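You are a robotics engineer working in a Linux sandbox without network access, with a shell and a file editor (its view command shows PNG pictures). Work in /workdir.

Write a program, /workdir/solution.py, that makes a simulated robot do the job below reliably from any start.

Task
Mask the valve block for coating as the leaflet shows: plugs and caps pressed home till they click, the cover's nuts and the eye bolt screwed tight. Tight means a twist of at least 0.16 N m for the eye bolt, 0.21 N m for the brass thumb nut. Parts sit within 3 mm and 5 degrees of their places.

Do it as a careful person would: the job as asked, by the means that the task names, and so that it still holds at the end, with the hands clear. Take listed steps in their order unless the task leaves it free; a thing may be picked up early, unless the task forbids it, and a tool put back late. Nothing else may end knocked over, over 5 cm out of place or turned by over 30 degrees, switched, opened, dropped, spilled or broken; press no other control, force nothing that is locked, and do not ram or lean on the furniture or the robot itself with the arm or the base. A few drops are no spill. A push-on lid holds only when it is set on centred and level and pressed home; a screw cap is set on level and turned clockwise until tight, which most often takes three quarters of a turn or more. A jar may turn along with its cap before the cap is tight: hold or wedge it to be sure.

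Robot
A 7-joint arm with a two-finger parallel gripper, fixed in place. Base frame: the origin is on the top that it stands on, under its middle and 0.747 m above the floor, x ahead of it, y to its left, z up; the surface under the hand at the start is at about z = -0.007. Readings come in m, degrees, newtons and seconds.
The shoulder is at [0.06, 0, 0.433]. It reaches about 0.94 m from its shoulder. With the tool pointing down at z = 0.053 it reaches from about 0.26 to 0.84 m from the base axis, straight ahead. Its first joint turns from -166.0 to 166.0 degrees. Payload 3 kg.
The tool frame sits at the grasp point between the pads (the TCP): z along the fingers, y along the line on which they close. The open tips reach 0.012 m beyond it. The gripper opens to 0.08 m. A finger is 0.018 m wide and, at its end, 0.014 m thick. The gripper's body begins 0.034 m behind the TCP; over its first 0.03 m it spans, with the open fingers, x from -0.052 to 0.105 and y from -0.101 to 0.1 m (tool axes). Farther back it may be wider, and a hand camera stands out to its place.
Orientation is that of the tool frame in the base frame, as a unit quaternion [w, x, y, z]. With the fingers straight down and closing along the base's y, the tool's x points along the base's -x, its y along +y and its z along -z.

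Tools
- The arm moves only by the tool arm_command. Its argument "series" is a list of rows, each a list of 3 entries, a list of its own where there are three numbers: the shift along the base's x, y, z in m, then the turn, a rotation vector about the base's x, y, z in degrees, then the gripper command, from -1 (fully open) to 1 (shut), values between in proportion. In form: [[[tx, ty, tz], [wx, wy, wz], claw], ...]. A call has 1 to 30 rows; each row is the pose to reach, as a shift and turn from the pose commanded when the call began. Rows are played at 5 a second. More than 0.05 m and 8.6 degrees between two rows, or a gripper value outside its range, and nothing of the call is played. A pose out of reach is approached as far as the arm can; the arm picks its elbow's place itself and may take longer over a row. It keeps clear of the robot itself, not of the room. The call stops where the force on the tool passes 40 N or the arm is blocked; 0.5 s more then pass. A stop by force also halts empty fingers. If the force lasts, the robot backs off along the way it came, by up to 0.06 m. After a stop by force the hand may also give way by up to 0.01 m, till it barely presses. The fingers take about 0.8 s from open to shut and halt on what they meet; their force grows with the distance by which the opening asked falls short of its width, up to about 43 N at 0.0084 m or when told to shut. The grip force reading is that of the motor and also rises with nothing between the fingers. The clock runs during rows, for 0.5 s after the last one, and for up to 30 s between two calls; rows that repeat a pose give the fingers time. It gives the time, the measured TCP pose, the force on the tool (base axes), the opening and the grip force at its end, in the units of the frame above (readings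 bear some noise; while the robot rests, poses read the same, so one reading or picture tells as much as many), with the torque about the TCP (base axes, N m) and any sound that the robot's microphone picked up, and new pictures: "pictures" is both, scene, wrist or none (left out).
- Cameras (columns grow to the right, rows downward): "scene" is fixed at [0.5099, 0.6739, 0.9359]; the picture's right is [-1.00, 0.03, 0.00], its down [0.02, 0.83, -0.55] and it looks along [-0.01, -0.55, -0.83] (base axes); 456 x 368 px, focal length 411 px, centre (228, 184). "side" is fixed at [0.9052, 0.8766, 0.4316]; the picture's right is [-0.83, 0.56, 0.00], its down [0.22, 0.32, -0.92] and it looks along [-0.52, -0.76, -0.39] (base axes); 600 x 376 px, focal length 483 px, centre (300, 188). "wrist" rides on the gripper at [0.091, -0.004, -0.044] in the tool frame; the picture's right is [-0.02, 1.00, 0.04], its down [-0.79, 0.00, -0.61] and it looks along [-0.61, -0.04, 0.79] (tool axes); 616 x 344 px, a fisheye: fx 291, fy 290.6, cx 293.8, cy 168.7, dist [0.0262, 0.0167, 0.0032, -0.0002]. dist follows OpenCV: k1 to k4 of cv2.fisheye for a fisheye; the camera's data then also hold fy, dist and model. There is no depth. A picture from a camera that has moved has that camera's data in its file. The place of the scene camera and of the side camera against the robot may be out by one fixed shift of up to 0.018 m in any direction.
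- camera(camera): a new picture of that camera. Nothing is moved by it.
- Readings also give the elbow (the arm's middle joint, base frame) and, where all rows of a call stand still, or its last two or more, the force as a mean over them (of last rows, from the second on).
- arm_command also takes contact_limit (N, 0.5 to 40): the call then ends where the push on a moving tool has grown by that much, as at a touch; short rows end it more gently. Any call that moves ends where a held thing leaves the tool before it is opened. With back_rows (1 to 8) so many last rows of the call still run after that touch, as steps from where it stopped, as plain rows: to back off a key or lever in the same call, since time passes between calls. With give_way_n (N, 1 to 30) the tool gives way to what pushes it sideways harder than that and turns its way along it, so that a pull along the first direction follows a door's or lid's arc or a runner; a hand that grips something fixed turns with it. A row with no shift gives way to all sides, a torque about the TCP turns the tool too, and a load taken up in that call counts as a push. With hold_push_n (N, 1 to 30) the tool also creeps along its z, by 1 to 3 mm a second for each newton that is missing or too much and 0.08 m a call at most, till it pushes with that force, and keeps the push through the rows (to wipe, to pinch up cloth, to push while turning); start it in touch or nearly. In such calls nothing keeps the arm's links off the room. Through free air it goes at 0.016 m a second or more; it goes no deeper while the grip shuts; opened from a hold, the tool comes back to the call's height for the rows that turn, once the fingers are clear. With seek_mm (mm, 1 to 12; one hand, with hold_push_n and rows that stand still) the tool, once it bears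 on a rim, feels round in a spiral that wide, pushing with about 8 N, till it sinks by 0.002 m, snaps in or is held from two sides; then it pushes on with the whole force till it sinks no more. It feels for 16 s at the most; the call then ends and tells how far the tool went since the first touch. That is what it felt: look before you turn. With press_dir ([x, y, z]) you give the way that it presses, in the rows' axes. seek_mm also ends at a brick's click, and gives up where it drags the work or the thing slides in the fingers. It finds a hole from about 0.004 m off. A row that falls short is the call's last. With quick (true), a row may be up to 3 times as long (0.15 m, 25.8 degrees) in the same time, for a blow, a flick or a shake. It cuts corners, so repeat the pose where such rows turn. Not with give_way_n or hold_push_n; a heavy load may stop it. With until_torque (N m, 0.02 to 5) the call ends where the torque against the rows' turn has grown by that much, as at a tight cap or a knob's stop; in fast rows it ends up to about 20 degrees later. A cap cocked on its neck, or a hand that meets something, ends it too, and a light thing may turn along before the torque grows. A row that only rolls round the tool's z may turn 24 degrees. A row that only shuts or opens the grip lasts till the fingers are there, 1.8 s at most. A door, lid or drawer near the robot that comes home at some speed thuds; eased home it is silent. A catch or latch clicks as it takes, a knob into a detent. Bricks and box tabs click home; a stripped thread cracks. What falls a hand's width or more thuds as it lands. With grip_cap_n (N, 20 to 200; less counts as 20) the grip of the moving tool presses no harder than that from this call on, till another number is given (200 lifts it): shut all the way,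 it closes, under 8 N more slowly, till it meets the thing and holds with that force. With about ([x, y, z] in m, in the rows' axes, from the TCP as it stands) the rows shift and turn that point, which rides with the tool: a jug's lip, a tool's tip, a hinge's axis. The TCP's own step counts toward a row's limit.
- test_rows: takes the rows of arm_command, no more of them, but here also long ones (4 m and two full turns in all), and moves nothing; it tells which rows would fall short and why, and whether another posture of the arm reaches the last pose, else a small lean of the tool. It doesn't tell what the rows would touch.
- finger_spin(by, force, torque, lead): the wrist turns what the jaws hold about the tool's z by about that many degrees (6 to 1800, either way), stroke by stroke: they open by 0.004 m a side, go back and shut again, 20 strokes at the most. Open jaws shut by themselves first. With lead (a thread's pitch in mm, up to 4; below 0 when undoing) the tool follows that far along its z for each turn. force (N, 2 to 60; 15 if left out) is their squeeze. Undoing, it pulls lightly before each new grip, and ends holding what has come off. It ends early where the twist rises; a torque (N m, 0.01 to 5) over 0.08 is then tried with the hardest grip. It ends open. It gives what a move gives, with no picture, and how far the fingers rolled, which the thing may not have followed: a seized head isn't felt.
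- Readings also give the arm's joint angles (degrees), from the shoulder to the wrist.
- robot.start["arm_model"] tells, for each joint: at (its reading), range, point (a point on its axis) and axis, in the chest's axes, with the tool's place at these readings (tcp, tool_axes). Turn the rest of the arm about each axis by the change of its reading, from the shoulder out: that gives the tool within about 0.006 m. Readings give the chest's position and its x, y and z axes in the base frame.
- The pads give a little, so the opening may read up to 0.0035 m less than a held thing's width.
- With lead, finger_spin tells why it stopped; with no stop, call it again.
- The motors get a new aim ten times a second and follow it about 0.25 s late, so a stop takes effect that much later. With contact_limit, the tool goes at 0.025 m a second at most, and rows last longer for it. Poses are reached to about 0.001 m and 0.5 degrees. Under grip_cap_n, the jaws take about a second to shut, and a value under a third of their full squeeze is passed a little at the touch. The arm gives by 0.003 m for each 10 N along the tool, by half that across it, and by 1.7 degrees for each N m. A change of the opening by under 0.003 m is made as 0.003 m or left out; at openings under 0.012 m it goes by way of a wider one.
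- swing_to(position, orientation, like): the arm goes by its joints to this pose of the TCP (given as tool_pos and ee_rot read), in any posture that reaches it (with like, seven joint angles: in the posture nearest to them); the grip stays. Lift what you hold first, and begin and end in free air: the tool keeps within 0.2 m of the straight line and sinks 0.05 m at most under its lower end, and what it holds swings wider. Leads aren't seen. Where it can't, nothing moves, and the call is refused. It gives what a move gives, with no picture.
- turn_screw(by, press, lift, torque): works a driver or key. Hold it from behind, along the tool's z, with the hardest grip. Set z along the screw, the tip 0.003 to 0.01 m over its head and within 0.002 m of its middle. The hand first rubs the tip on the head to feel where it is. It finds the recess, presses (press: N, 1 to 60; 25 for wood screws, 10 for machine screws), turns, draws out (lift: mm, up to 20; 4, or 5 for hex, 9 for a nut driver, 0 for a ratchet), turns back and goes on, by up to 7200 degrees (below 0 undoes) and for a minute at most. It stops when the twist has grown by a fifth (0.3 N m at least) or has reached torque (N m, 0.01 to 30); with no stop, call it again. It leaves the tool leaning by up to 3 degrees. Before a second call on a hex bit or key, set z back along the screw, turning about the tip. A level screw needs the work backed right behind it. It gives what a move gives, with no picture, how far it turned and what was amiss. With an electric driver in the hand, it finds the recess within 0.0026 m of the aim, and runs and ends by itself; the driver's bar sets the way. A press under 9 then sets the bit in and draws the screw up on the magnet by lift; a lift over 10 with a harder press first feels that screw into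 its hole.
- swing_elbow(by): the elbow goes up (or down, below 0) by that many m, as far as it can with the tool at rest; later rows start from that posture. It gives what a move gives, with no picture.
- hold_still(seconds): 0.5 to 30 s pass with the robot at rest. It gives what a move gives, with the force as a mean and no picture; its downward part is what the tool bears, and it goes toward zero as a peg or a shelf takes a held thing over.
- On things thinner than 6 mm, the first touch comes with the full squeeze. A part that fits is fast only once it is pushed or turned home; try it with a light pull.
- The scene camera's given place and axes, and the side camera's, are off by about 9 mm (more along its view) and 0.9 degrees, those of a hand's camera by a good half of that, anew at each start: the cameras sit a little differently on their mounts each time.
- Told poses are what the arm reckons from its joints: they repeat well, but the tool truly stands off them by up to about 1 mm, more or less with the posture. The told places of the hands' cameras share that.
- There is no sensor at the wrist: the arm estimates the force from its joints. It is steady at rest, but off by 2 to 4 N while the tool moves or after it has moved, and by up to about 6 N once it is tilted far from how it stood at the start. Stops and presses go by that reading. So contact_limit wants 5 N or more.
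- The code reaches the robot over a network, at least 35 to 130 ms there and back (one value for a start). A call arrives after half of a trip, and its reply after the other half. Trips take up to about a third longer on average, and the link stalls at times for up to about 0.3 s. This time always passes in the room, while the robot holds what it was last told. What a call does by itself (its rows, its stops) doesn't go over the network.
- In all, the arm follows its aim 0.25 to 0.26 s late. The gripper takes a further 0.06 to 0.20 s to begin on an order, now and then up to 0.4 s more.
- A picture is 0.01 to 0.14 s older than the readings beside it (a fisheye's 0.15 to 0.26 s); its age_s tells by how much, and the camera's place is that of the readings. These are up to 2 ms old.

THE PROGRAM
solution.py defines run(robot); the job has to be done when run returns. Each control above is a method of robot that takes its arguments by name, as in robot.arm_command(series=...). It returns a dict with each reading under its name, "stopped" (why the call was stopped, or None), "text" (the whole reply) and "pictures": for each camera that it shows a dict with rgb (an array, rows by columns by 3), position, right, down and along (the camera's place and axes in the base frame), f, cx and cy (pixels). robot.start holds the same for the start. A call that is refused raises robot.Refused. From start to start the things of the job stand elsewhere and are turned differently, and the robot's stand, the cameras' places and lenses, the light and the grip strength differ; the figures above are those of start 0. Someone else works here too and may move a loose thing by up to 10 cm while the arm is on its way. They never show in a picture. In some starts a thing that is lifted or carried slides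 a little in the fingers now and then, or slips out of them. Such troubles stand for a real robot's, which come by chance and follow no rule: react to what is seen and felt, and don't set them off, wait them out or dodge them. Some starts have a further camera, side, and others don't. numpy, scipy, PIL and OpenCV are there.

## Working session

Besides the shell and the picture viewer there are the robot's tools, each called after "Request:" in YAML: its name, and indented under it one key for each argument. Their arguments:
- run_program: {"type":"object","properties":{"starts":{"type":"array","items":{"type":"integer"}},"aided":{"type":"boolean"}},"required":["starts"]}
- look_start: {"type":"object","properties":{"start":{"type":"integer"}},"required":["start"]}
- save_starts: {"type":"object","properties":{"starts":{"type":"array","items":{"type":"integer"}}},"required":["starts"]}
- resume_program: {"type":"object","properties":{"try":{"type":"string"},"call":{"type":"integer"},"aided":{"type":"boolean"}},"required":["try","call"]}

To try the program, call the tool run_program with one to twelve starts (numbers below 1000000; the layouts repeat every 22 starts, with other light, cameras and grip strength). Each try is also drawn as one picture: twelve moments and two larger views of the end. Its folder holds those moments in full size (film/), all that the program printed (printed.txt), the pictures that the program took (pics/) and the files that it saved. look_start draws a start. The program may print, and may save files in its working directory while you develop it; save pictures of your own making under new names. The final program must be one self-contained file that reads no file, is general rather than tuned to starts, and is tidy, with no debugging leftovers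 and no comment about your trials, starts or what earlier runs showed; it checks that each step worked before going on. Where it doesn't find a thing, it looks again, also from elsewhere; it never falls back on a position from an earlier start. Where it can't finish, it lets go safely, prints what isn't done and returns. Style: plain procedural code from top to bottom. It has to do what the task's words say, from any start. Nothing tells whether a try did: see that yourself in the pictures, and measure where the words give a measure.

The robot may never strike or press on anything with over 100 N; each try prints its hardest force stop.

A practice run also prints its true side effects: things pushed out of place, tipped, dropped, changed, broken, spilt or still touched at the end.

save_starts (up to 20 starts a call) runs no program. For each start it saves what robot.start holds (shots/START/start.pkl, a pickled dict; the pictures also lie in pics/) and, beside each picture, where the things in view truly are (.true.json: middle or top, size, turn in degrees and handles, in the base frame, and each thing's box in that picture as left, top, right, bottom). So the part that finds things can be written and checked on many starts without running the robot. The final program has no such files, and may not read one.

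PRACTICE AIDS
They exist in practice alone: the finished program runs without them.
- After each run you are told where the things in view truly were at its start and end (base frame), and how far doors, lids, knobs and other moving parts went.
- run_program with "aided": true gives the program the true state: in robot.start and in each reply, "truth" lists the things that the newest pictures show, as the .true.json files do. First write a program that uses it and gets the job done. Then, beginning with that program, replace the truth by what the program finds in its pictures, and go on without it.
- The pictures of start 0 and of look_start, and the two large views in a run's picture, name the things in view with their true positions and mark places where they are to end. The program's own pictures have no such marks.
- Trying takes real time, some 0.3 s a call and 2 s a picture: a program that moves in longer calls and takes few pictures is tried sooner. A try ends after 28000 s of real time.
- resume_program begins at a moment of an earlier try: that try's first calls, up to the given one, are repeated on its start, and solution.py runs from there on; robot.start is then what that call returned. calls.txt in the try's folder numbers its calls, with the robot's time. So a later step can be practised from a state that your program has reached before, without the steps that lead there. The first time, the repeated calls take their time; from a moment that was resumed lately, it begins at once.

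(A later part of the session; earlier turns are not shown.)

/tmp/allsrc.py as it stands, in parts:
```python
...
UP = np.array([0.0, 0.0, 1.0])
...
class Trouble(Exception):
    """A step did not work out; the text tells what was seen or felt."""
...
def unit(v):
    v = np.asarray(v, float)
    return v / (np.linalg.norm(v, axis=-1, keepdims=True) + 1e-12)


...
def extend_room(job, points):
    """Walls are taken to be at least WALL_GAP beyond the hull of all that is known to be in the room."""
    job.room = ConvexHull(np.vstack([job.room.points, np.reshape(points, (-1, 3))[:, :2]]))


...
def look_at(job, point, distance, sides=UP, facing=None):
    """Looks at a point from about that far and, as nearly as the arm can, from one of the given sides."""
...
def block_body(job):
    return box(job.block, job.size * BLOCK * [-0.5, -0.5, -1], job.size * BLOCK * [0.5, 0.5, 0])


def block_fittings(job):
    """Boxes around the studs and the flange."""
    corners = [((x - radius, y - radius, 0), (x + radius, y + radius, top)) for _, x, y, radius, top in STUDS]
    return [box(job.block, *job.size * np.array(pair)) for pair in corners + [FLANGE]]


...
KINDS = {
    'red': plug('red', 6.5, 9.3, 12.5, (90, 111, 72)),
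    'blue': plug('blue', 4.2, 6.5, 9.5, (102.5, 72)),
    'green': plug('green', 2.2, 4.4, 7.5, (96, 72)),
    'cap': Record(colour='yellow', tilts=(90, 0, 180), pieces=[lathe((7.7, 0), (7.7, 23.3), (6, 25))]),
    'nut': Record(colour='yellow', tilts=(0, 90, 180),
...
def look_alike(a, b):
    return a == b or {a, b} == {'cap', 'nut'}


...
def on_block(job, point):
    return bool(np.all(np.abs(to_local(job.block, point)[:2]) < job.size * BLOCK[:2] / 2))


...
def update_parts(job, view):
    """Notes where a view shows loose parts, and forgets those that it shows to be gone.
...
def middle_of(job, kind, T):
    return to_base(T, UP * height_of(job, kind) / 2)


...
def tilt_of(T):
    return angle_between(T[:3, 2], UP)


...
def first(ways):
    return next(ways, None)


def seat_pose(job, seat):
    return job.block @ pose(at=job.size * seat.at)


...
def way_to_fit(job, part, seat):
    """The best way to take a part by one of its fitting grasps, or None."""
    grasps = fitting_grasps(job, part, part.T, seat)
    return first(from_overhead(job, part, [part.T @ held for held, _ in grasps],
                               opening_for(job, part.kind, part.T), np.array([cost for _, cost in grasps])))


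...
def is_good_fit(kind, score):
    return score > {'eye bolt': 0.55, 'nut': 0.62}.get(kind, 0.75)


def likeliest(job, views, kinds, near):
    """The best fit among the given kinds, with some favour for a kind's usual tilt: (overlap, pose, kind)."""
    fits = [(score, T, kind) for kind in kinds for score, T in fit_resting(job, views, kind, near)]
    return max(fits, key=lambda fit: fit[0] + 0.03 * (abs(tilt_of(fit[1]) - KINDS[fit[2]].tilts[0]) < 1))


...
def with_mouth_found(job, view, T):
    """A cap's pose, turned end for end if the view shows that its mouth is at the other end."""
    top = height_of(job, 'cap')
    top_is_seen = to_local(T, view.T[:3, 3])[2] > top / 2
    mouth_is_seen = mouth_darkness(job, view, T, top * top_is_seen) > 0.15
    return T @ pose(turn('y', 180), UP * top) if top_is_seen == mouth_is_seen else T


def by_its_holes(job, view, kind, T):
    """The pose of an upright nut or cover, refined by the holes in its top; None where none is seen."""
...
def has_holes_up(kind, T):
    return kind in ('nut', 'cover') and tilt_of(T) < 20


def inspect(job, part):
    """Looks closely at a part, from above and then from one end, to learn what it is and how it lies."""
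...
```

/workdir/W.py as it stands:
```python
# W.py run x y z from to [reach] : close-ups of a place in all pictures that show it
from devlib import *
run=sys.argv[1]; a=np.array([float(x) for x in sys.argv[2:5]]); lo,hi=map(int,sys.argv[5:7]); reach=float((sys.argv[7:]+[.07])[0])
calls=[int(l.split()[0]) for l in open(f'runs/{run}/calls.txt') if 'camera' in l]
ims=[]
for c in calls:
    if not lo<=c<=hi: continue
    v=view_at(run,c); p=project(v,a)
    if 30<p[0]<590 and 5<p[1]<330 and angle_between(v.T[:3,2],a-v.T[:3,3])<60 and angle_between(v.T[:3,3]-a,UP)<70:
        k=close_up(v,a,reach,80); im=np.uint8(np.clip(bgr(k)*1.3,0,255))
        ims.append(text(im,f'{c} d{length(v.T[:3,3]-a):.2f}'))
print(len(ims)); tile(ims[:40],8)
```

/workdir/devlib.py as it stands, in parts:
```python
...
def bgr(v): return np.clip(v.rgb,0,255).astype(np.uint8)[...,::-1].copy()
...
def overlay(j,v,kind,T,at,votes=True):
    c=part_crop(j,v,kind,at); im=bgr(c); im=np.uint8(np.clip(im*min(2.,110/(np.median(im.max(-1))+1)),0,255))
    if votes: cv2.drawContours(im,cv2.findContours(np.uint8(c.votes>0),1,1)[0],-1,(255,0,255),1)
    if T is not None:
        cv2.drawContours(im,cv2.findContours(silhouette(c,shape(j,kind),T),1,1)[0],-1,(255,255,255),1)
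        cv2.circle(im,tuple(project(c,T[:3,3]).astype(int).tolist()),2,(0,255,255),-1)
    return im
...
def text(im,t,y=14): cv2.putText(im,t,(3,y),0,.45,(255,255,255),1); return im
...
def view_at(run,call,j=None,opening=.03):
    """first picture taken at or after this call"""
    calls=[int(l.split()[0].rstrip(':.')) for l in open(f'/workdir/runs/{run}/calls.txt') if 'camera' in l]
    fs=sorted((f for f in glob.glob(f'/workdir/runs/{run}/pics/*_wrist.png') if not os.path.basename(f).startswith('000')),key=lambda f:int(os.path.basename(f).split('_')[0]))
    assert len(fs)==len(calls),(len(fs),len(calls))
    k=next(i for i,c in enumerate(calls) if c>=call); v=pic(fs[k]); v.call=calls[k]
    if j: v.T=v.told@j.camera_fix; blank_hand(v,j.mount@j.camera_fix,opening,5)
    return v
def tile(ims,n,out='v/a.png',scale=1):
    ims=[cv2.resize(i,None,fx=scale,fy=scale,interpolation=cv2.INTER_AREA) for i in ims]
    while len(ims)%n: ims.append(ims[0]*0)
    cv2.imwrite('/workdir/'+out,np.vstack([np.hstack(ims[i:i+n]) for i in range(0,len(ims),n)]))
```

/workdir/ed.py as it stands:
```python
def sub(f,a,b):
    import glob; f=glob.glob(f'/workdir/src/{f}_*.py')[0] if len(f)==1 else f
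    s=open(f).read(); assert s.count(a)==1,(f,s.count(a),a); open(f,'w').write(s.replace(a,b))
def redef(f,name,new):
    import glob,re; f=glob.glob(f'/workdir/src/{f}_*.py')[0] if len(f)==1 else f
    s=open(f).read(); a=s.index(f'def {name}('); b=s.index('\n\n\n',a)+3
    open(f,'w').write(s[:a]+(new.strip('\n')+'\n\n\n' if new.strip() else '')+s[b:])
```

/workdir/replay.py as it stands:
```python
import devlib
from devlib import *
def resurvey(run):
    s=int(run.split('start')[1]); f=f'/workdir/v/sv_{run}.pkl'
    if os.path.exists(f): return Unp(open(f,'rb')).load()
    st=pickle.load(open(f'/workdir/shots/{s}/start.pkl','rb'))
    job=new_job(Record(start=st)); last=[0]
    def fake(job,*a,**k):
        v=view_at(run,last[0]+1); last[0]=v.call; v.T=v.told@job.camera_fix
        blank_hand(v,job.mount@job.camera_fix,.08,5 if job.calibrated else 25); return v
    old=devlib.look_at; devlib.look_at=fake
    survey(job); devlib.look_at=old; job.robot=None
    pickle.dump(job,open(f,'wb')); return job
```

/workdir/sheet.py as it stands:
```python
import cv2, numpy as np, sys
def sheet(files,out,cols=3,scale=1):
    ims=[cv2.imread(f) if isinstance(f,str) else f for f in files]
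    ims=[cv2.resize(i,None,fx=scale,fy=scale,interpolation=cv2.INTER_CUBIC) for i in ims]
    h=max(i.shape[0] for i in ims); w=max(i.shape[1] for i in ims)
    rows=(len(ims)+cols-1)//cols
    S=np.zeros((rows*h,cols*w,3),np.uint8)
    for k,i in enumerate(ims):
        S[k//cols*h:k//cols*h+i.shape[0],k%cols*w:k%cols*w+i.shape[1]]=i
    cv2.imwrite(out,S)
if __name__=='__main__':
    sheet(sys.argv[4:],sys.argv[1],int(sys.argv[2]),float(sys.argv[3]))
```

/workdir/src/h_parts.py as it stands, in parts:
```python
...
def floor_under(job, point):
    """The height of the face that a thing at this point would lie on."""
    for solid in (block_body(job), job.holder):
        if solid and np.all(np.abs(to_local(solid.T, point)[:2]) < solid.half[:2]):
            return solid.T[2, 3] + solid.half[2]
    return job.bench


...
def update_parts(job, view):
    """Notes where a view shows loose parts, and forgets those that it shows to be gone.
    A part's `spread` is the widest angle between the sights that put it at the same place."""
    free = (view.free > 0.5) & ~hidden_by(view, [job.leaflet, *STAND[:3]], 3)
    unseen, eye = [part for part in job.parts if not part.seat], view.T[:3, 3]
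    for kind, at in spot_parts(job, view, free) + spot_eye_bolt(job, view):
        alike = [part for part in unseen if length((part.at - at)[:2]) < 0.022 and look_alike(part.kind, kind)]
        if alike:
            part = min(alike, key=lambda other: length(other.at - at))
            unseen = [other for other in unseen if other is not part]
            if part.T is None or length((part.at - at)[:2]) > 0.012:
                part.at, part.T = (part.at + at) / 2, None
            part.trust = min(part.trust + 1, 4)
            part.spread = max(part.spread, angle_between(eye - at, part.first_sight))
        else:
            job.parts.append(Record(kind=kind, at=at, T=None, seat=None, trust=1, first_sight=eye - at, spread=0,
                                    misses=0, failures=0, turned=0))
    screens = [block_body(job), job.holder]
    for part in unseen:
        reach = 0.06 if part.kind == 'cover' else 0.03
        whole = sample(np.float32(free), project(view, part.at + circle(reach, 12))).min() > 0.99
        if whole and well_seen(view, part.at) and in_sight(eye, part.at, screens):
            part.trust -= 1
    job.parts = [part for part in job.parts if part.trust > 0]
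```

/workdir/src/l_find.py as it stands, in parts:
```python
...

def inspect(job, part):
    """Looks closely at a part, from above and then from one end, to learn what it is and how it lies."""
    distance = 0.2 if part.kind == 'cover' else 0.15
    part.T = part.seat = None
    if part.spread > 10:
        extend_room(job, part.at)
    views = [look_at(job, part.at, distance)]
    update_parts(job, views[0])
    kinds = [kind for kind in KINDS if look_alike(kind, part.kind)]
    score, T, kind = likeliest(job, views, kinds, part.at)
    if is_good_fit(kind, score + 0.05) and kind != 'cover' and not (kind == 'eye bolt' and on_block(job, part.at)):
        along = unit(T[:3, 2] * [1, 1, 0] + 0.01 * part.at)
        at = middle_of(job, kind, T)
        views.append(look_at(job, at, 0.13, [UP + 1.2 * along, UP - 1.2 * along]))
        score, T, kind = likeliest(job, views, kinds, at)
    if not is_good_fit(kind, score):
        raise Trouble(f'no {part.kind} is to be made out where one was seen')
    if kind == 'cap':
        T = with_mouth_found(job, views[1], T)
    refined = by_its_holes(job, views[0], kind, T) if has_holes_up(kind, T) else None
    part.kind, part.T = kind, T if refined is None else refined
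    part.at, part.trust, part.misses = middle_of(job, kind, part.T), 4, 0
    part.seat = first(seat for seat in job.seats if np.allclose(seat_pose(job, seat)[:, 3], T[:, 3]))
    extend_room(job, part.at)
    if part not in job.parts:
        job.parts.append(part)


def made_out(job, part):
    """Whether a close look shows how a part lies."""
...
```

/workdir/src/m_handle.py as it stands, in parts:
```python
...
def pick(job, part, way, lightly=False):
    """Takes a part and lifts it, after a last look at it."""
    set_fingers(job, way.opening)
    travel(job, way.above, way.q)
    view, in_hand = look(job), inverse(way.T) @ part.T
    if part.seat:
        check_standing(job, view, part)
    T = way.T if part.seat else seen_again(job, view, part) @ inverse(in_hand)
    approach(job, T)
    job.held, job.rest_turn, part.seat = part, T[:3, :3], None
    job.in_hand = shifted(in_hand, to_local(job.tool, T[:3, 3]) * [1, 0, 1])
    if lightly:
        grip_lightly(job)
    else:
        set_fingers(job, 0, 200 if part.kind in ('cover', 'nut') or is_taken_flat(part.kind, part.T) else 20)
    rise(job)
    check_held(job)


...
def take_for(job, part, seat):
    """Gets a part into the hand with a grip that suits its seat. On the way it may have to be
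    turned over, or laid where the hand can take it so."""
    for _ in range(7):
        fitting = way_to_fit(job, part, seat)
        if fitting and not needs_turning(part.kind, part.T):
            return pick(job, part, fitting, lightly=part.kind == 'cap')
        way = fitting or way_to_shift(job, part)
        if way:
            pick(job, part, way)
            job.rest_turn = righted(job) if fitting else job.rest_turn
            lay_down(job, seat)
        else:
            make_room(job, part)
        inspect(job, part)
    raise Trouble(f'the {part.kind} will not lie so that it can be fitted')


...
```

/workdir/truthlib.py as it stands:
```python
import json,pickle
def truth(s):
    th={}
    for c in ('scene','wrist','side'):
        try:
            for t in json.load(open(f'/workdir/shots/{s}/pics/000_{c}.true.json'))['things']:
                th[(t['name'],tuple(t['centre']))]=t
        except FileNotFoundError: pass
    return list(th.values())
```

View /workdir/v/a.png

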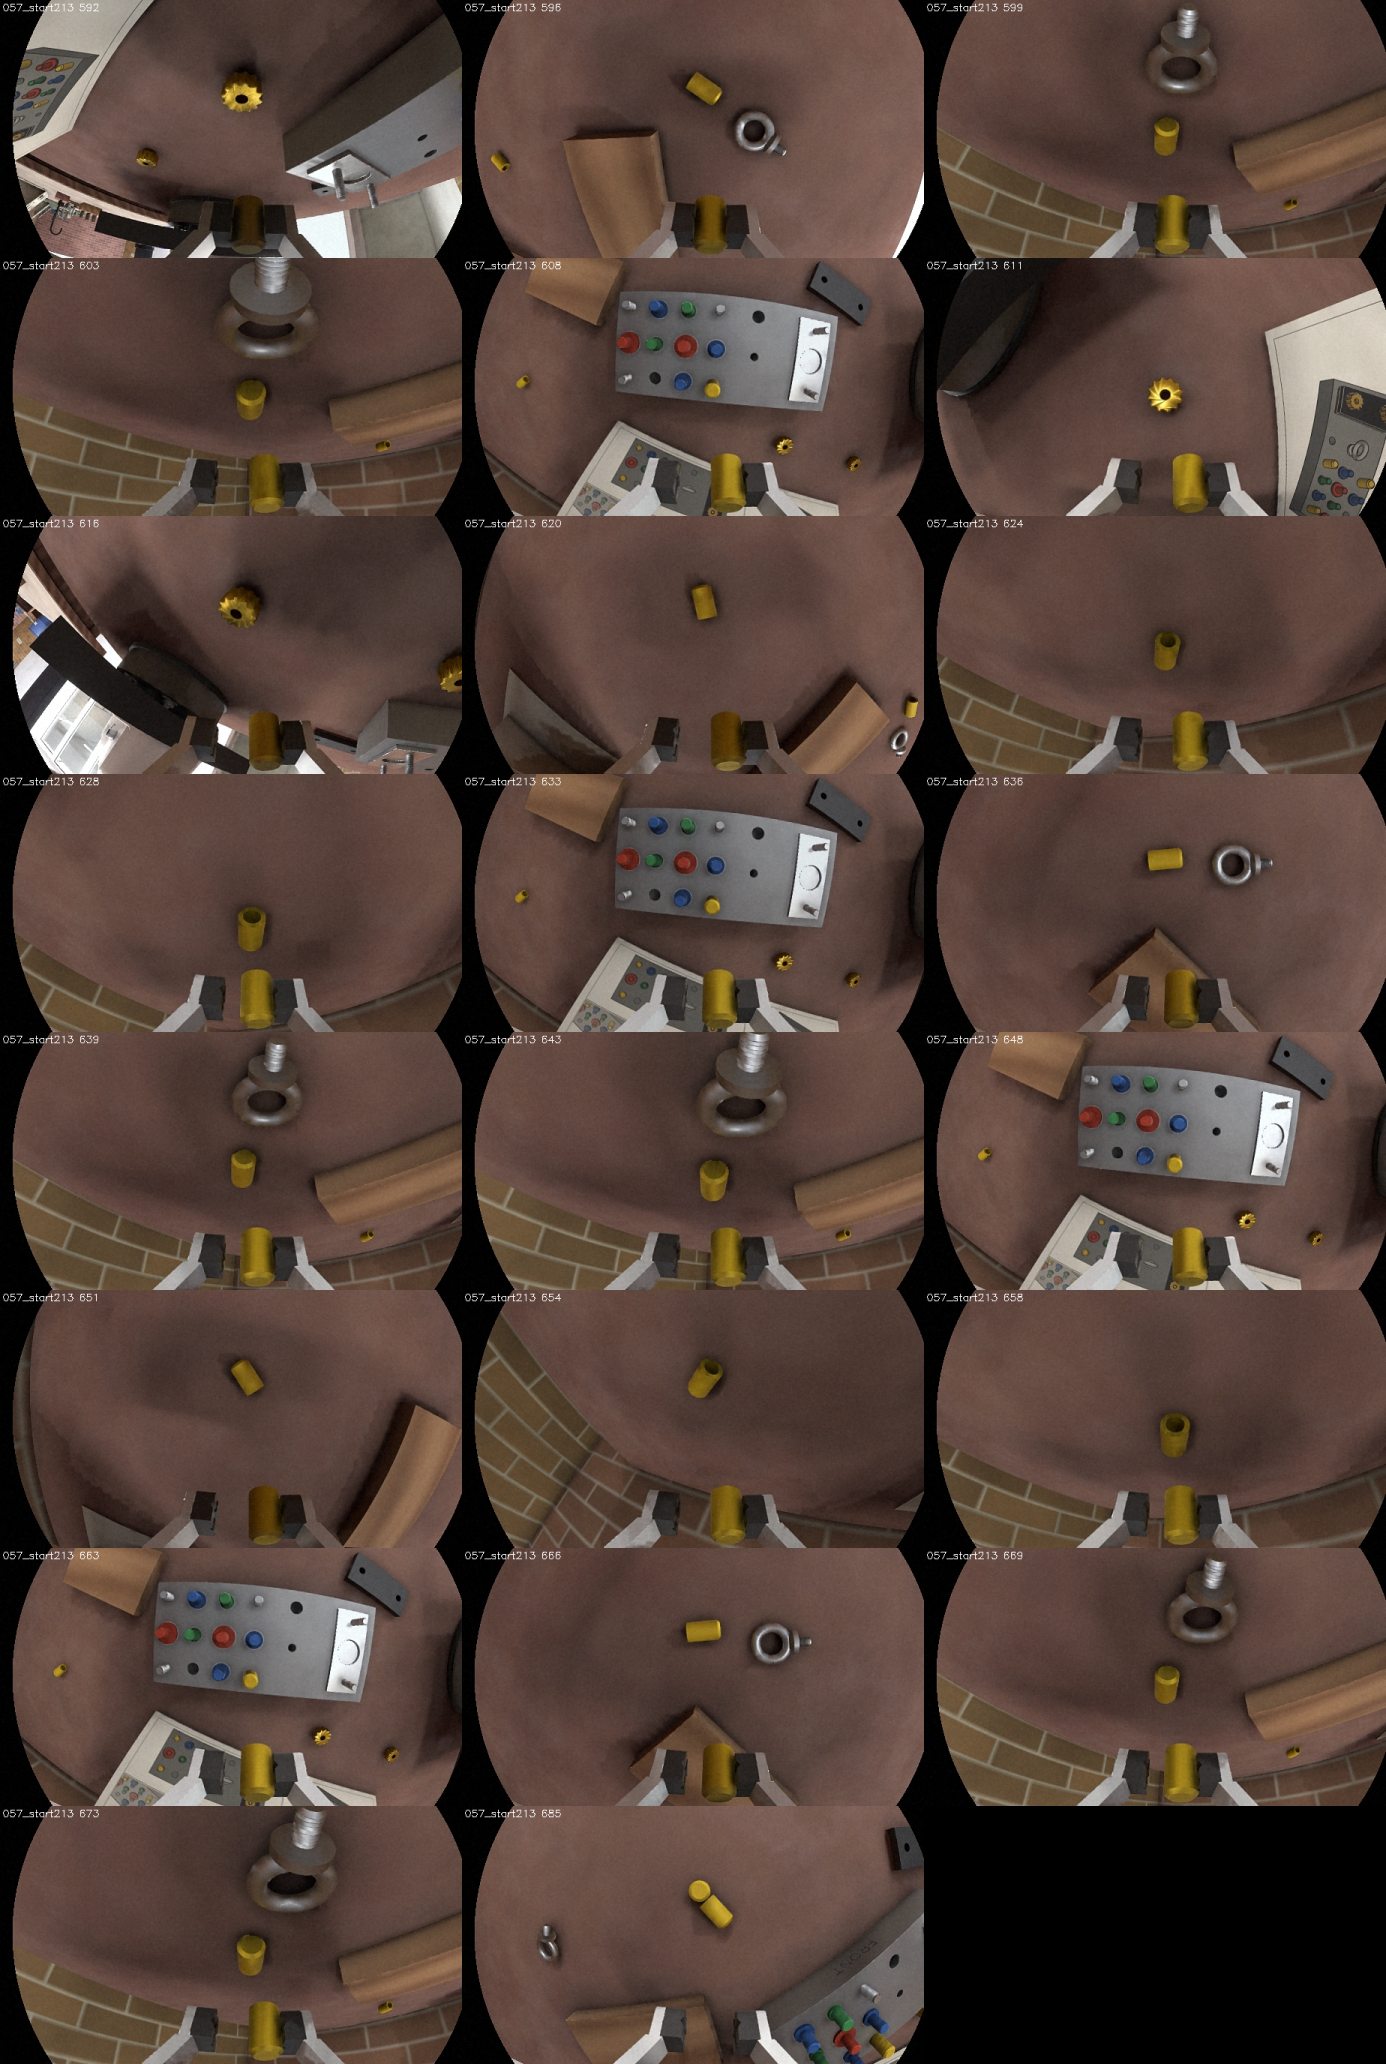

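```bash
cd /workdir; cat > t47.py <<'EOF'
from devlib import *
ims=[]
for c in (541,564,568,575,579,603,628,643,658,673):
    v=view_at('057_start213',c); ims.append(text(cv2.resize(np.uint8(np.clip(bgr(v)[204:344,230:400]*1.5,0,255)),None,fx=1.6,fy=1.6),str(c)))
tile(ims,5)
EOF
python3 t47.py; sed -n 541,576p runs/057_start213/calls.txt | awk '{printf "%s:%s ",$1,$2}'; ls runs/057_start213/film; tail -5 runs/057_start213/printed.txt | cut -c1-100
```

```text
541:911.6 542:914.1 543:915.6 544:916.4 545:917.6 546:919.0 547:919.9 548:921.1 549:922.6 550:923.4 551:924.7 552:926.1 553:926.9 554:928.2 555:929.6 556:930.4 557:931.6 558:933.1 559:933.9 560:935.5 561:937.3 562:939.5 563:940.6 564:940.7 565:942.4 566:945.1 567:946.2 568:946.3 569:947.4 570:948.7 571:950.9 572:951.9 573:953.3 574:954.5 575:954.6 576:955.5 00_0s.png
01_63s.png
02_97s.png
03_156s.png
04_249s.png
05_346s.png
06_564s.png
07_734s.png
08_906s.png
09_1117s.png
10_1308s.png
11_1582s.png
Trying again, since a move ended short: stopped in row 9: the force on the tool changed by as much a
Trying again, since a move ended short: stopped in row 9: the force on the tool changed by as much a
Trying again, since a move ended short: stopped in row 9: the force on the tool changed by as much a
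Trying again, since no cap is to be made out where one was seen.
Stopped, since no cap is to be found that can be fitted. Not fitted: cap, cap, cover, nut, nut, eye 
```

View /workdir/v/a.png

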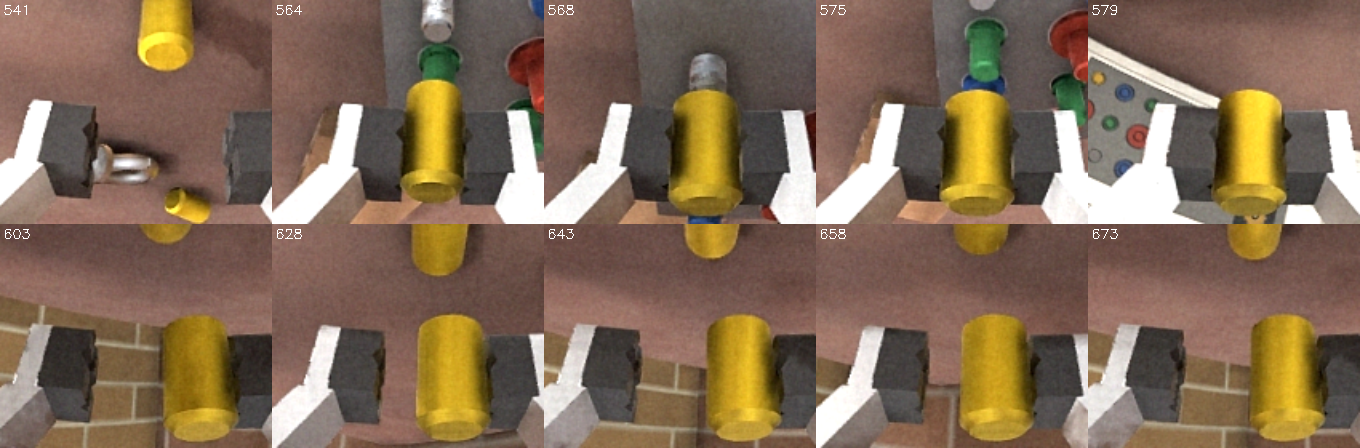

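```bash
cd /workdir && cat > e_.py <<'EOF'
from ed import *
sub('h',"    for solid in (block_body(job), job.holder):\n        if solid and","    for solid in (block_fittings(job)[-1], block_body(job), job.holder):\n        if solid and")
redef('l','inspect','''def inspect(job, part):
    """Looks closely at a part, from above and then from one end, to learn what it is and how it lies.
    Where that has failed twice, as with parts that touch, a rough pose has to do."""
    part.T = part.seat = None
    if part.spread > 10:
        extend_room(job, part.at)
    views = [look_at(job, part.at, 0.2 if part.kind == 'cover' else 0.15)]
    update_parts(job, views[0])
    kinds, leeway = [kind for kind in KINDS if look_alike(kind, part.kind)], 0
    if part.misses > 1 and part.trust > 2:
        kinds, leeway = [job.seats[0].kind], 0.3
    score, T, kind = likeliest(job, views, kinds, part.at)
    if is_good_fit(kind, score + 0.05) and kind != 'cover' and not (kind == 'eye bolt' and on_block(job, part.at)):
        along = unit(T[:3, 2] * [1, 1, 0] + 0.01 * part.at)
        at = middle_of(job, kind, T)
        views.append(look_at(job, at, 0.13, [UP + 1.2 * along, UP - 1.2 * along]))
        score, T, kind = likeliest(job, views, kinds, at)
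    if not is_good_fit(kind, score + leeway):
        raise Trouble(f'no {part.kind} is to be made out where one was seen')
    if kind == 'cap':
        T = with_mouth_found(job, views[-1], T)
    refined = by_its_holes(job, views[0], kind, T) if has_holes_up(kind, T) else None
    part.kind, part.T, part.is_rough = kind, T if refined is None else refined, not is_good_fit(kind, score)
    part.at, part.trust, part.misses = middle_of(job, kind, part.T), 4, 0
    part.seat = first(seat for seat in job.seats if np.allclose(seat_pose(job, seat)[:, 3], T[:, 3]))
    extend_room(job, part.at)
    if part not in job.parts:
        job.parts.append(part)
''')
sub('m',"    T = way.T if part.seat else seen_again","    T = way.T if part.seat or part.is_rough else seen_again")
sub('m',"        fitting = way_to_fit(job, part, seat)\n","        fitting = None if part.is_rough else way_to_fit(job, part, seat)\n")
sub('h',"misses=0, failures=0, turned=0))","is_rough=False, misses=0, failures=0, turned=0))")
EOF
cp -r src good/src057; python3 e_.py; cat > t48.py <<'EOF'
from replay import *
ims=[]
for run,at,cs in (('057_start203',(.343,.103,.04),[(716,),(716,720),(868,872)]),('057_start213',(.507,-.274,.002),[(769,),(850,),(685,)])):
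    j=resurvey(run); j.parts=[]; j.seats=j.seats[9:]; at=np.array(at)
    for c in cs:
        vs=[view_at(run,k,j) for k in c]
        for kinds in (['cap'],['nut']):
            s,T,k=likeliest(j,vs,kinds,at); print(run,c,k,round(s,2),round(tilt_of(T)),middle_of(j,k,T))
            if k=='cap': ims.append(overlay(j,vs[-1],k,T,at))
tile(ims,6)
EOF
python3 t48.py; grep -n "likeliest" runs/052_start178/log.txt | awk -F: '$1>852 && $1<931' | grep " cap " | cut -c1-90
```

```text
057_start203 (716,) cap 0.85 90 [0.3432 0.1035 0.043 ]
057_start203 (716,) nut 0.77 90 [0.3419 0.104  0.0478]
057_start203 (716, 720) cap 0.72 90 [0.343  0.1037 0.043 ]
057_start203 (716, 720) nut 0.58 90 [0.3423 0.1045 0.0478]
057_start203 (868, 872) cap 0.71 90 [0.3431 0.1031 0.043 ]
057_start203 (868, 872) nut 0.57 90 [0.3422 0.1042 0.0478]
057_start213 (769,) cap 0.56 90 [ 0.5079 -0.274  -0.0012]
057_start213 (769,) nut 0.54 90 [ 0.5069 -0.2653  0.0038]
057_start213 (850,) cap 0.55 90 [ 0.5075 -0.274  -0.0012]
057_start213 (850,) nut 0.51 90 [ 0.5087 -0.2732  0.0038]
057_start213 (685,) cap 0.57 90 [ 0.5082 -0.2743 -0.0012]
057_start213 (685,) nut 0.52 90 [ 0.5084 -0.2745  0.0038]
861:   # likeliest 1 cap 0.68 tilt 90 [0.61, -0.44, -0.001]
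868:   # likeliest 1 cap 0.57 tilt 90 [0.592, -0.423, -0.001]
880:   # likeliest 1 cap 0.64 tilt 90 [0.592, -0.426, -0.001]
894:   # likeliest 1 cap 0.6 tilt 90 [0.592, -0.422, -0.001]
907:   # likeliest 1 cap 0.58 tilt 90 [0.608, -0.444, -0.001]
923:   # likeliest 1 cap 0.54 tilt 90 [0.602, -0.439, -0.001]
929:   # likeliest 1 cap 0.37 tilt 90 [0.59, -0.424, -0.001]
```

View /workdir/v/a.png

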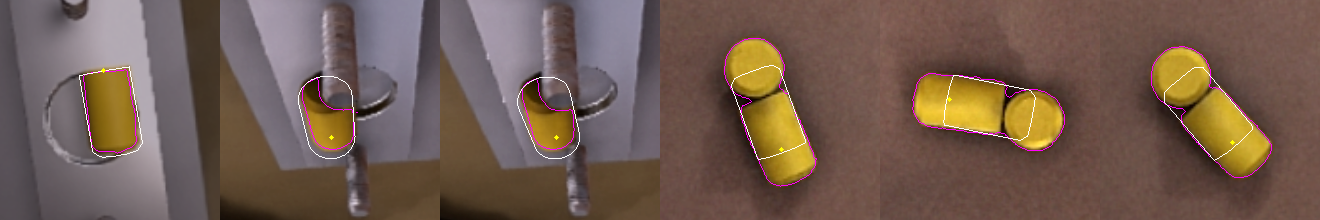

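```bash
cd /workdir && ls && ls src && diff -r src good/src057; wc -l solution.py src/*.py
```

```text
E.py
F.sh
G.sh
L.sh
P.sh
Q.sh
S.sh
ST.py
V.py
W.py
blocks.pkl
build.sh
dev0.py
dev_tail.py
devlib.py
e_.py
ed.py
good
lint.py
m1.py
m10.py
m11.py
m2.py
m3.py
m4.py
m5.py
m6.py
m7.py
m8.py
m9.py
pics
replay.py
runs
sheet.py
shots
solution.py
src
start0
surveys.pkl
t1.py
t10.py
t11.py
t12.py
t13.py
t14.py
t15.py
t16.py
t17.py
t18.py
t19.py
t2.py
t20.py
t21.py
t22.py
t23.py
t24.py
t25.py
t26.py
t27.py
t28.py
t29.py
t3.py
t30.py
t31.py
t32.py
t33.py
t34.py
t35.py
t36.py
t37.py
t38.py
t39.py
t4.py
t40.py
t41.py
t42.py
t43.py
t44.py
t45.py
t46.py
t47.py
t48.py
t5.py
t6.py
t7.py
t8.py
t9.py
truthlib.py
v
a_head.py
b_pictures.py
c_arm.py
d_space.py
e_moves.py
f_block.py
g_around.py
h_parts.py
i_fit.py
j_survey.py
k_grasp.py
l_find.py
lz_draw.py
m_handle.py
n_fasten.py
o_main.py
diff -r src/h_parts.py good/src057/h_parts.py
91c91
<     for solid in (block_fittings(job)[-1], block_body(job), job.holder):
---
>     for solid in (block_body(job), job.holder):
193c193
<                                     is_rough=False, misses=0, failures=0, turned=0))
---
>                                     misses=0, failures=0, turned=0))
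diff -r src/l_find.py good/src057/l_find.py
46,47c46,47
<     """Looks closely at a part, from above and then from one end, to learn what it is and how it lies.
<     Where that has failed twice, as with parts that touch, a rough pose has to do."""
---
>     """Looks closely at a part, from above and then from one end, to learn what it is and how it lies."""
>     distance = 0.2 if part.kind == 'cover' else 0.15
51c51
<     views = [look_at(job, part.at, 0.2 if part.kind == 'cover' else 0.15)]
---
>     views = [look_at(job, part.at, distance)]
53,55c53
<     kinds, leeway = [kind for kind in KINDS if look_alike(kind, part.kind)], 0
<     if part.misses > 1 and part.trust > 2:
<         kinds, leeway = [job.seats[0].kind], 0.3
---
>     kinds = [kind for kind in KINDS if look_alike(kind, part.kind)]
62c60
<     if not is_good_fit(kind, score + leeway):
---
>     if not is_good_fit(kind, score):
65c63
<         T = with_mouth_found(job, views[-1], T)
---
>         T = with_mouth_found(job, views[1], T)
67c65
<     part.kind, part.T, part.is_rough = kind, T if refined is None else refined, not is_good_fit(kind, score)
---
>     part.kind, part.T = kind, T if refined is None else refined
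diff -r src/m_handle.py good/src057/m_handle.py
55c55
<     T = way.T if part.seat or part.is_rough else seen_again(job, view, part) @ inverse(in_hand)
---
>     T = way.T if part.seat else seen_again(job, view, part) @ inverse(in_hand)
108c108
<         fitting = None if part.is_rough else way_to_fit(job, part, seat)
---
>         fitting = way_to_fit(job, part, seat)
  2272 solution.py
   124 src/a_head.py
   107 src/b_pictures.py
   115 src/c_arm.py
   153 src/d_space.py
   112 src/e_moves.py
   141 src/f_block.py
   112 src/g_around.py
   202 src/h_parts.py
   163 src/i_fit.py
   158 src/j_survey.py
   217 src/k_grasp.py
   123 src/l_find.py
   106 src/lz_draw.py
   171 src/m_handle.py
   169 src/n_fasten.py
   101 src/o_main.py
  4546 total
```

```bash
cd /workdir && grep -n "def press_home" -A75 src/*.py | cut -d- -f2- | cut -c1-170
```

```text
src/n_fasten.py:19:def press_home(job, part):
20-    """Presses on a plug or cap with the shut fingers, harder each time, till it clicks."""
21-    top = to_base(home_pose(job, part), UP * height_of(job, part.kind))
22-    heading, pitch = (v.ravel() for v in np.meshgrid(np.arange(0, 360, 15.0), [0, -15, 15, -30]))
23-    R = tool_turn(heading, pitch)
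24-    tips = np.c_[0.009 * np.sign(pitch), 0 * pitch, 0 * pitch + TIP]
25-    way = first(from_overhead(job, part, pose(R, top - np.einsum('nij,nj->ni', R, tips)), 0, np.abs(pitch) / 5))
26-    if way is None:
27-        raise Trouble(f'the hand cannot get over the {part.kind}')
28-    travel(job, way.above, way.q)
29-    set_fingers(job, 0)
30-    check_standing(job, look(job), part)
31-    for force in (20, 28, 35):
32-        if job.clicked:
33-            break
34-        approach(job, shifted(way.T, UP * 0.005))
35-        sink(job, shifted(way.T, -UP * 0.01), force, 0.001)
36-        rise(job)
37-    if not job.clicked:
38-        raise Trouble(f'the {part.kind} does not click home')
39-
40-
41-def roll(job, way, angle, sinking, **options):
42-    """Rolls the upright tool clockwise by an angle; gives the reason if it was stopped."""
43-    start, count = bearing(job.aim[:, 0]), int(abs(angle) / 23) + 1
44-    rows = [[[0, 0, float(-share * sinking)], [0, 0, float(-share * angle)], job.claw]
45-            for share in np.arange(1, count + 1) / count]
46-    aim = pose(turn('z', -angle) @ job.aim[:3, :3], job.aim[:3, 3] - UP * sinking)
47-    stopped = call(job, 'arm_command', aim, series=rows, **options)['stopped']
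48-    way.rolled += angle / 2 + wrapped(start - bearing(job.aim[:, 0]) - angle / 2)
49-    return stopped
50-
51-
52-def room_to_roll(job, part, way, sense):
53-    """How far the things around let the open hand roll from a grip, clockwise (1) or back (-1)."""
54-    solids = obstacles(job, part)
55-    for angle in range(5, 365, 5):
56-        if hand_clearance(job, way.T @ pose(turn('z', sense * angle)), way.opening, solids) < 0.0025:
57-            return angle - 5
58-    return np.inf
59-
60-
61-def free_roll(job, way, q, sense):
62-    """How much farther the hand can roll in a posture, clockwise (1) or back (-1)."""
63-    return max(min(way.room[sense] - sense * way.rolled, abs(job.limits[6, max(sense, 0)] - q[6]) - 15), 0)
64-
65-
66-def way_to_screw(job, part):
67-    """The upright grip on a nut or the eye bolt that allows the longest strokes."""
68-    is_nut, home = part.kind == 'nut', home_pose(job, part)
69-    spins = range(0, 360, 20) if is_nut else (90, 270)
70-    grips = [shifted(home @ grasp(job, part.kind, 0, spin), UP * (0.002 if is_nut else 0.008)) for spin in spins]
71-    ways = list(islice(from_overhead(job, part, grips, grip_width(job, part.kind) + 0.009), 6))
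72-    for way in ways:
73-        way.rolled, way.room = 0, {sense: room_to_roll(job, part, way, sense) for sense in (1, -1)}
74-        way.sweep = sum(free_roll(job, way, way.q, sense) for sense in (1, -1))
75-    way = max(ways, key=lambda other: min(other.sweep, 230) - other.cost, default=None)
76-    if way is None or way.sweep < (40 if is_nut else 125):
77-        raise Trouble(f'the hand has no room to turn the {part.kind}')
78-    return way
79-
80-
81-def wind_back(job, part, way, needed):
82-    """Centres the open hand and, if it cannot roll on by the angle needed, rolls it back.
83-    For the eye bolt it goes back by half a turn, so that the fingers meet the ring's faces again."""
84-    centred = way.T @ pose(turn('z', way.rolled))
85-    if not np.allclose(job.aim[:2], centred[:2], atol=1e-5):
86-        move(job, centred, 0.004)
87-    if free_roll(job, way, job.q, 1) < needed:
88-        back = min(free_roll(job, way, job.q, -1), 300 if part.kind == 'nut' else 180)
89-        if roll(job, way, -back, (job.aim - way.T)[2, 3]):
90-            raise Trouble(f'the hand met something beside the {part.kind}')
91-
92-
93-def stroke(job, part, way, angle):
94-    """Turns a part clockwise in one grip, by up to an angle, or till the twist is well over that of a
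```

```bash
cd /workdir && cat src/m_handle.py src/o_main.py; sed -n 1,18p src/n_fasten.py
```

```text
# ---------------------------------------------------------------- taking, laying and setting parts

def sink(job, T, limit, step=0.004):
    """Goes slowly to a pose, or till the tool touches something; gives the height left to go."""
    move(job, T, step, contact_limit=limit)
    return job.tool[2, 3] - T[2, 3]


def rise(job, by=HOVER):
    reply = move(job, backed_off(job.aim, by), 0.012)
    if reply['stopped']:
        raise Trouble(f'the hand could not rise: {reply["stopped"]}')


def check_held(job):
    if job.opening < 0.004:
        raise Trouble(f'the {job.held.kind} is not between the fingers')


def grip_lightly(job):
    """A soft cap goes onto its stud only while it is round, so it is gripped anew till it is barely squeezed."""
    width = grip_width(job, 'cap')
    for attempt in range(10):
        if attempt:
            set_fingers(job, width + 0.006)
        set_fingers(job, width - 0.0012 - 0.0002 * (attempt % 3))
        stay(job, 1)
        if job.squeeze > 1.5 and job.opening > width - 0.0017 - 0.0001 * attempt:
            return


def seen_again(job, view, part):
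    """A part's pose as a view shows it now, if it still lies about as it did."""
    def placed(p):
        return pose(turn('z', p[2]), part.at + [p[0], p[1], 0]) @ shifted(part.T, -part.at)

    refined = by_its_holes(job, view, part.kind, part.T) if part.kind == 'cover' else None
    if refined is not None:
        return refined
    shows_turn = part.kind in ('cover', 'eye bolt') or 20 < tilt_of(part.T) < 150
    score, p = refit(job, view, part.kind, placed, [0.001, 0.001, 3 * shows_turn])
    if length(p[:2]) > 0.006 or abs(p[2]) > 12 or not (score is None or is_good_fit(part.kind, score + 0.1)):
        update_parts(job, view)
        raise Trouble(f'the {part.kind} no longer lies as it did')
    return placed(p)


def pick(job, part, way, lightly=False):
    """Takes a part and lifts it, after a last look at it."""
    set_fingers(job, way.opening)
    travel(job, way.above, way.q)
    view, in_hand = look(job), inverse(way.T) @ part.T
    if part.seat:
        check_standing(job, view, part)
    T = way.T if part.seat or part.is_rough else seen_again(job, view, part) @ inverse(in_hand)
    approach(job, T)
    job.held, job.rest_turn, part.seat = part, T[:3, :3], None
    job.in_hand = shifted(in_hand, to_local(job.tool, T[:3, 3]) * [1, 0, 1])
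    if lightly:
        grip_lightly(job)
    else:
        set_fingers(job, 0, 200 if part.kind in ('cover', 'nut') or is_taken_flat(part.kind, part.T) else 20)
    rise(job)
    check_held(job)


def let_go(job, seat=None):
    """Opens the fingers, notes where the part is left, and lifts the hand clear."""
    part, T = job.held, job.tool @ job.in_hand
    if seat:
        T[:3, 3] = seat_pose(job, seat)[:3, 3]
    set_fingers(job, job.opening + (0.009 if seat else 0.013))
    job.held, part.T, part.at = None, T, middle_of(job, part.kind, T)
    part.seat = None if seat is PARKING else seat
    rise(job)


def lay_down(job, seat=None):
    way = way_to_lay(job, seat)
    travel(job, way.above, way.q)
    check_held(job)
    sink(job, way.T, 7)
    let_go(job)


def make_room(job, part):
    """Lays the nearest loose neighbour of a part elsewhere, or else slides the holder or the block away from it."""
    def room(block):
        gap = box_distance(block_body(job), to_base(job.block, to_local(block, part.at)))
        return min(gap - 0.07, room_to_work(job, block))

    for other in sorted(job.parts, key=lambda other: length(other.at - part.at)):
        if other is not part and not other.seat and other.misses < 2 and length(other.at - part.at) < 0.13:
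            way = made_out(job, other) and way_to_shift(job, other)
            if way:
                pick(job, other, way)
                return lay_down(job)
    if on_block(job, part.at):
        raise Trouble(f'the hand cannot get at the {part.kind}')
    if not nudge_holder(job, part):
        draw_block(job, room)


def take_for(job, part, seat):
    """Gets a part into the hand with a grip that suits its seat. On the way it may have to be
    turned over, or laid where the hand can take it so."""
    for _ in range(7):
        fitting = None if part.is_rough else way_to_fit(job, part, seat)
        if fitting and not needs_turning(part.kind, part.T):
            return pick(job, part, fitting, lightly=part.kind == 'cap')
        way = fitting or way_to_shift(job, part)
        if way:
            pick(job, part, way)
            job.rest_turn = righted(job) if fitting else job.rest_turn
            lay_down(job, seat)
        else:
            make_room(job, part)
        inspect(job, part)
    raise Trouble(f'the {part.kind} will not lie so that it can be fitted')


def cap_slide(job):
    """How far the held cap has slid up in the fingers, by its outline in the hand camera's picture."""
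    T, slides = job.tool @ job.in_hand, np.arange(-0.006, 0.0145, 0.0005)
    crop = part_crop(job, look(job), 'cap', middle_of(job, 'cap', T))
    masks = [silhouette(crop, shape(job, 'cap'), shifted(T, UP * by)) > 0 for by in slides]
    best = np.argmax([outline_match(crop, mask) + crop.votes[mask].sum() / mask.sum() for mask in masks])
    if crop.votes[masks[best]].sum() <= 0:
        raise Trouble('the cap is not to be seen between the fingers')
    return slides[best]


def slip_over_stud(job, T, depth):
    """Lowers a cap over its stud. Its grip is too light to feel a miss, which shows as a slide instead."""
    slide = cap_slide(job)
    approach(job, shifted(T, UP * (depth + 0.004 - slide)))
    move(job, shifted(T, UP * (depth - 0.009 - slide)), 0.002)
    if cap_slide(job) - slide > max(0.6 * (T[2, 3] + depth - slide - job.tool[2, 3]), 0.002):
        raise Trouble('the cap does not go onto its stud')
    move(job, shifted(T, UP * 0.003), 0.003)


def feel_into_seat(job, T, depth):
    """Lowers the held part into its seat, and feels around for it if the part bears on the rim.
    An eye bolt that is held by the edges of its ring would tip over in that."""
    kind, opening, enough = job.held.kind, job.opening, np.clip(0.004, 0.35 * depth, 0.6 * depth)
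    approach(job, shifted(T, UP * (depth + 0.008)))
    left = sink(job, T, 8, 0.002)
    if left > enough and (kind != 'eye bolt' or opening < 0.02):
        stay(job, 5, hold_push_n=8, seek_mm=4, press_dir=[0, 0, -1])
        left = sink(job, shifted(job.aim, UP * (T - job.aim)[2, 3]), 8, 0.002)
    if left > enough or abs(job.opening - opening) > 0.003:
        raise Trouble(f'the {kind} does not go into its place')


def set_in(job, seat):
    """Carries the held part to its seat, lowers it in and lets go."""
    way = way_to_seat(job, job.held, seat, job.in_hand, -LEAST_GAP)
    if way is None:
        raise Trouble(f'the {seat.kind} cannot be brought to its place in this grip')
    travel(job, way.above, way.q)
    check_held(job)
    depth = job.size * (seat.rim - seat.at[2])
    job.clicked = False
    if seat.kind == 'cap':
        slip_over_stud(job, way.T, depth)
    else:
        feel_into_seat(job, way.T, depth)
    let_go(job, seat)


# ---------------------------------------------------------------- the job

def difficulty(job, part, seat):
    return min([cost for _, cost in fitting_grasps(job, part, part.T, seat)], default=np.inf)


def bring_to_seat(job, part):
    """Sets a part into the open seat that is hardest to get at, if need be by way of the easiest."""
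    seats = [seat for seat in job.seats if seat.kind == part.kind]
    costs = [difficulty(job, part, seat) for seat in seats]
    if min(costs) == np.inf:
        raise Trouble(f'the hand cannot get at the place of the {part.kind}')
    stages = [seats[np.argmax(costs)]]
    if max(costs) == np.inf:
        stages = [seats[np.argmin(costs)]] + (stages if tilt_of(part.T) > 20 else [])
    if part.kind == 'eye bolt' and tilt_of(part.T) > 20 and difficulty(job, part, PARKING) < np.inf:
        stages.insert(0, PARKING)
    for seat in stages:
        take_for(job, part, seat)
        set_in(job, seat)
    part.failures = part.turned = 0


def fasten(job, part):
    if part.kind in TIGHT:
        screw_home(job, part)
    elif part.kind != 'cover':
        press_home(job, part)
    part.T, job.clicked = home_pose(job, part), False
    job.filled.add(part.seat.hole)
    job.seats.remove(part.seat)


def free_the_hand(job):
    """Gets the hand clear and empty, looks where a part may have fallen, and how things stand on the block."""
    carried, (x, y, _) = job.held, to_local(job.block, job.tool[:3, 3])
    for _ in range(3):
        try:
            rise(job, max(job.block[2, 3] + 0.07 - job.tool[2, 3], 0.002))
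            if job.held and job.opening < 0.004:
                job.parts.remove(job.held)
                job.held = None
            if job.held:
                lay_down(job)
            if carried:
                update_parts(job, overview(job, x, y, UP, 0.3))
            return check_block(job)
        except Trouble as trouble:
            print(f'While freeing the hand: {trouble}.')
            job.failed_postures.append(job.goal)
            carried = None
    raise Trouble('the hand cannot be freed')


def fit_next(job):
    """Fits one more part, of the kind that is next in the order."""
    kind = job.seats[0].kind
    for _ in range(14):
        part = find_part(job, kind)
        try:
            if not part.seat or (part.failures > 1 and not part.turned):
                bring_to_seat(job, part)
            return fasten(job, part)
        except Trouble as trouble:
            print(f'Trying again, since {trouble}.')
            part.failures += 1
            job.failed_postures.append(job.goal)
            free_the_hand(job)
    raise Trouble(f'no try with a {kind} has worked')


def do_the_job(job):
    try:
        survey(job)
    except Trouble as trouble:
        print(f'Looking over the bench again, since {trouble}.')
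        job.failed_postures.append(job.goal)
        survey(job)
    for _ in range(2):
        if room_to_work(job, job.block) < 0.013:
            draw_block(job, lambda block: room_to_work(job, block))
    fit_next(job)
    while job.seats:
        free_the_hand(job)
        fit_next(job)
    put_block_back(job)


def run(robot):
    job = new_job(robot)
    try:
        do_the_job(job)
    except (Trouble, TimeUp) as trouble:
        print(f'Stopped, since {trouble}. Not fitted: {", ".join(seat.kind for seat in job.seats) or "nothing"}.')
    job.deadline = np.inf
    try:
        if job.held:
            lay_down(job)
        rise(job)
    except Trouble as trouble:
        print(f'The hand stays where it is, since {trouble}.')
# ---------------------------------------------------------------- pressing and screwing home

THREAD_PITCH = 0.00125


def check_standing(job, view, part):
    """Makes sure that a view shows the part's colour where its head should be."""
    crop = part_crop(job, view, part.kind, part.at)
    head = silhouette(crop, shape(job, part.kind)[-1:], part.T) > 0
    if np.sum(crop.votes[head] > 0) < 0.6 * np.sum(crop.free[head]):
        part.seat = None
        raise Trouble(f'the {part.kind} is not seen to stand in its place')


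def home_pose(job, part):
    return shifted(part.T, UP * (job.block[2, 3] + job.size * ORDER[part.kind][1] - part.T[2, 3]))
```

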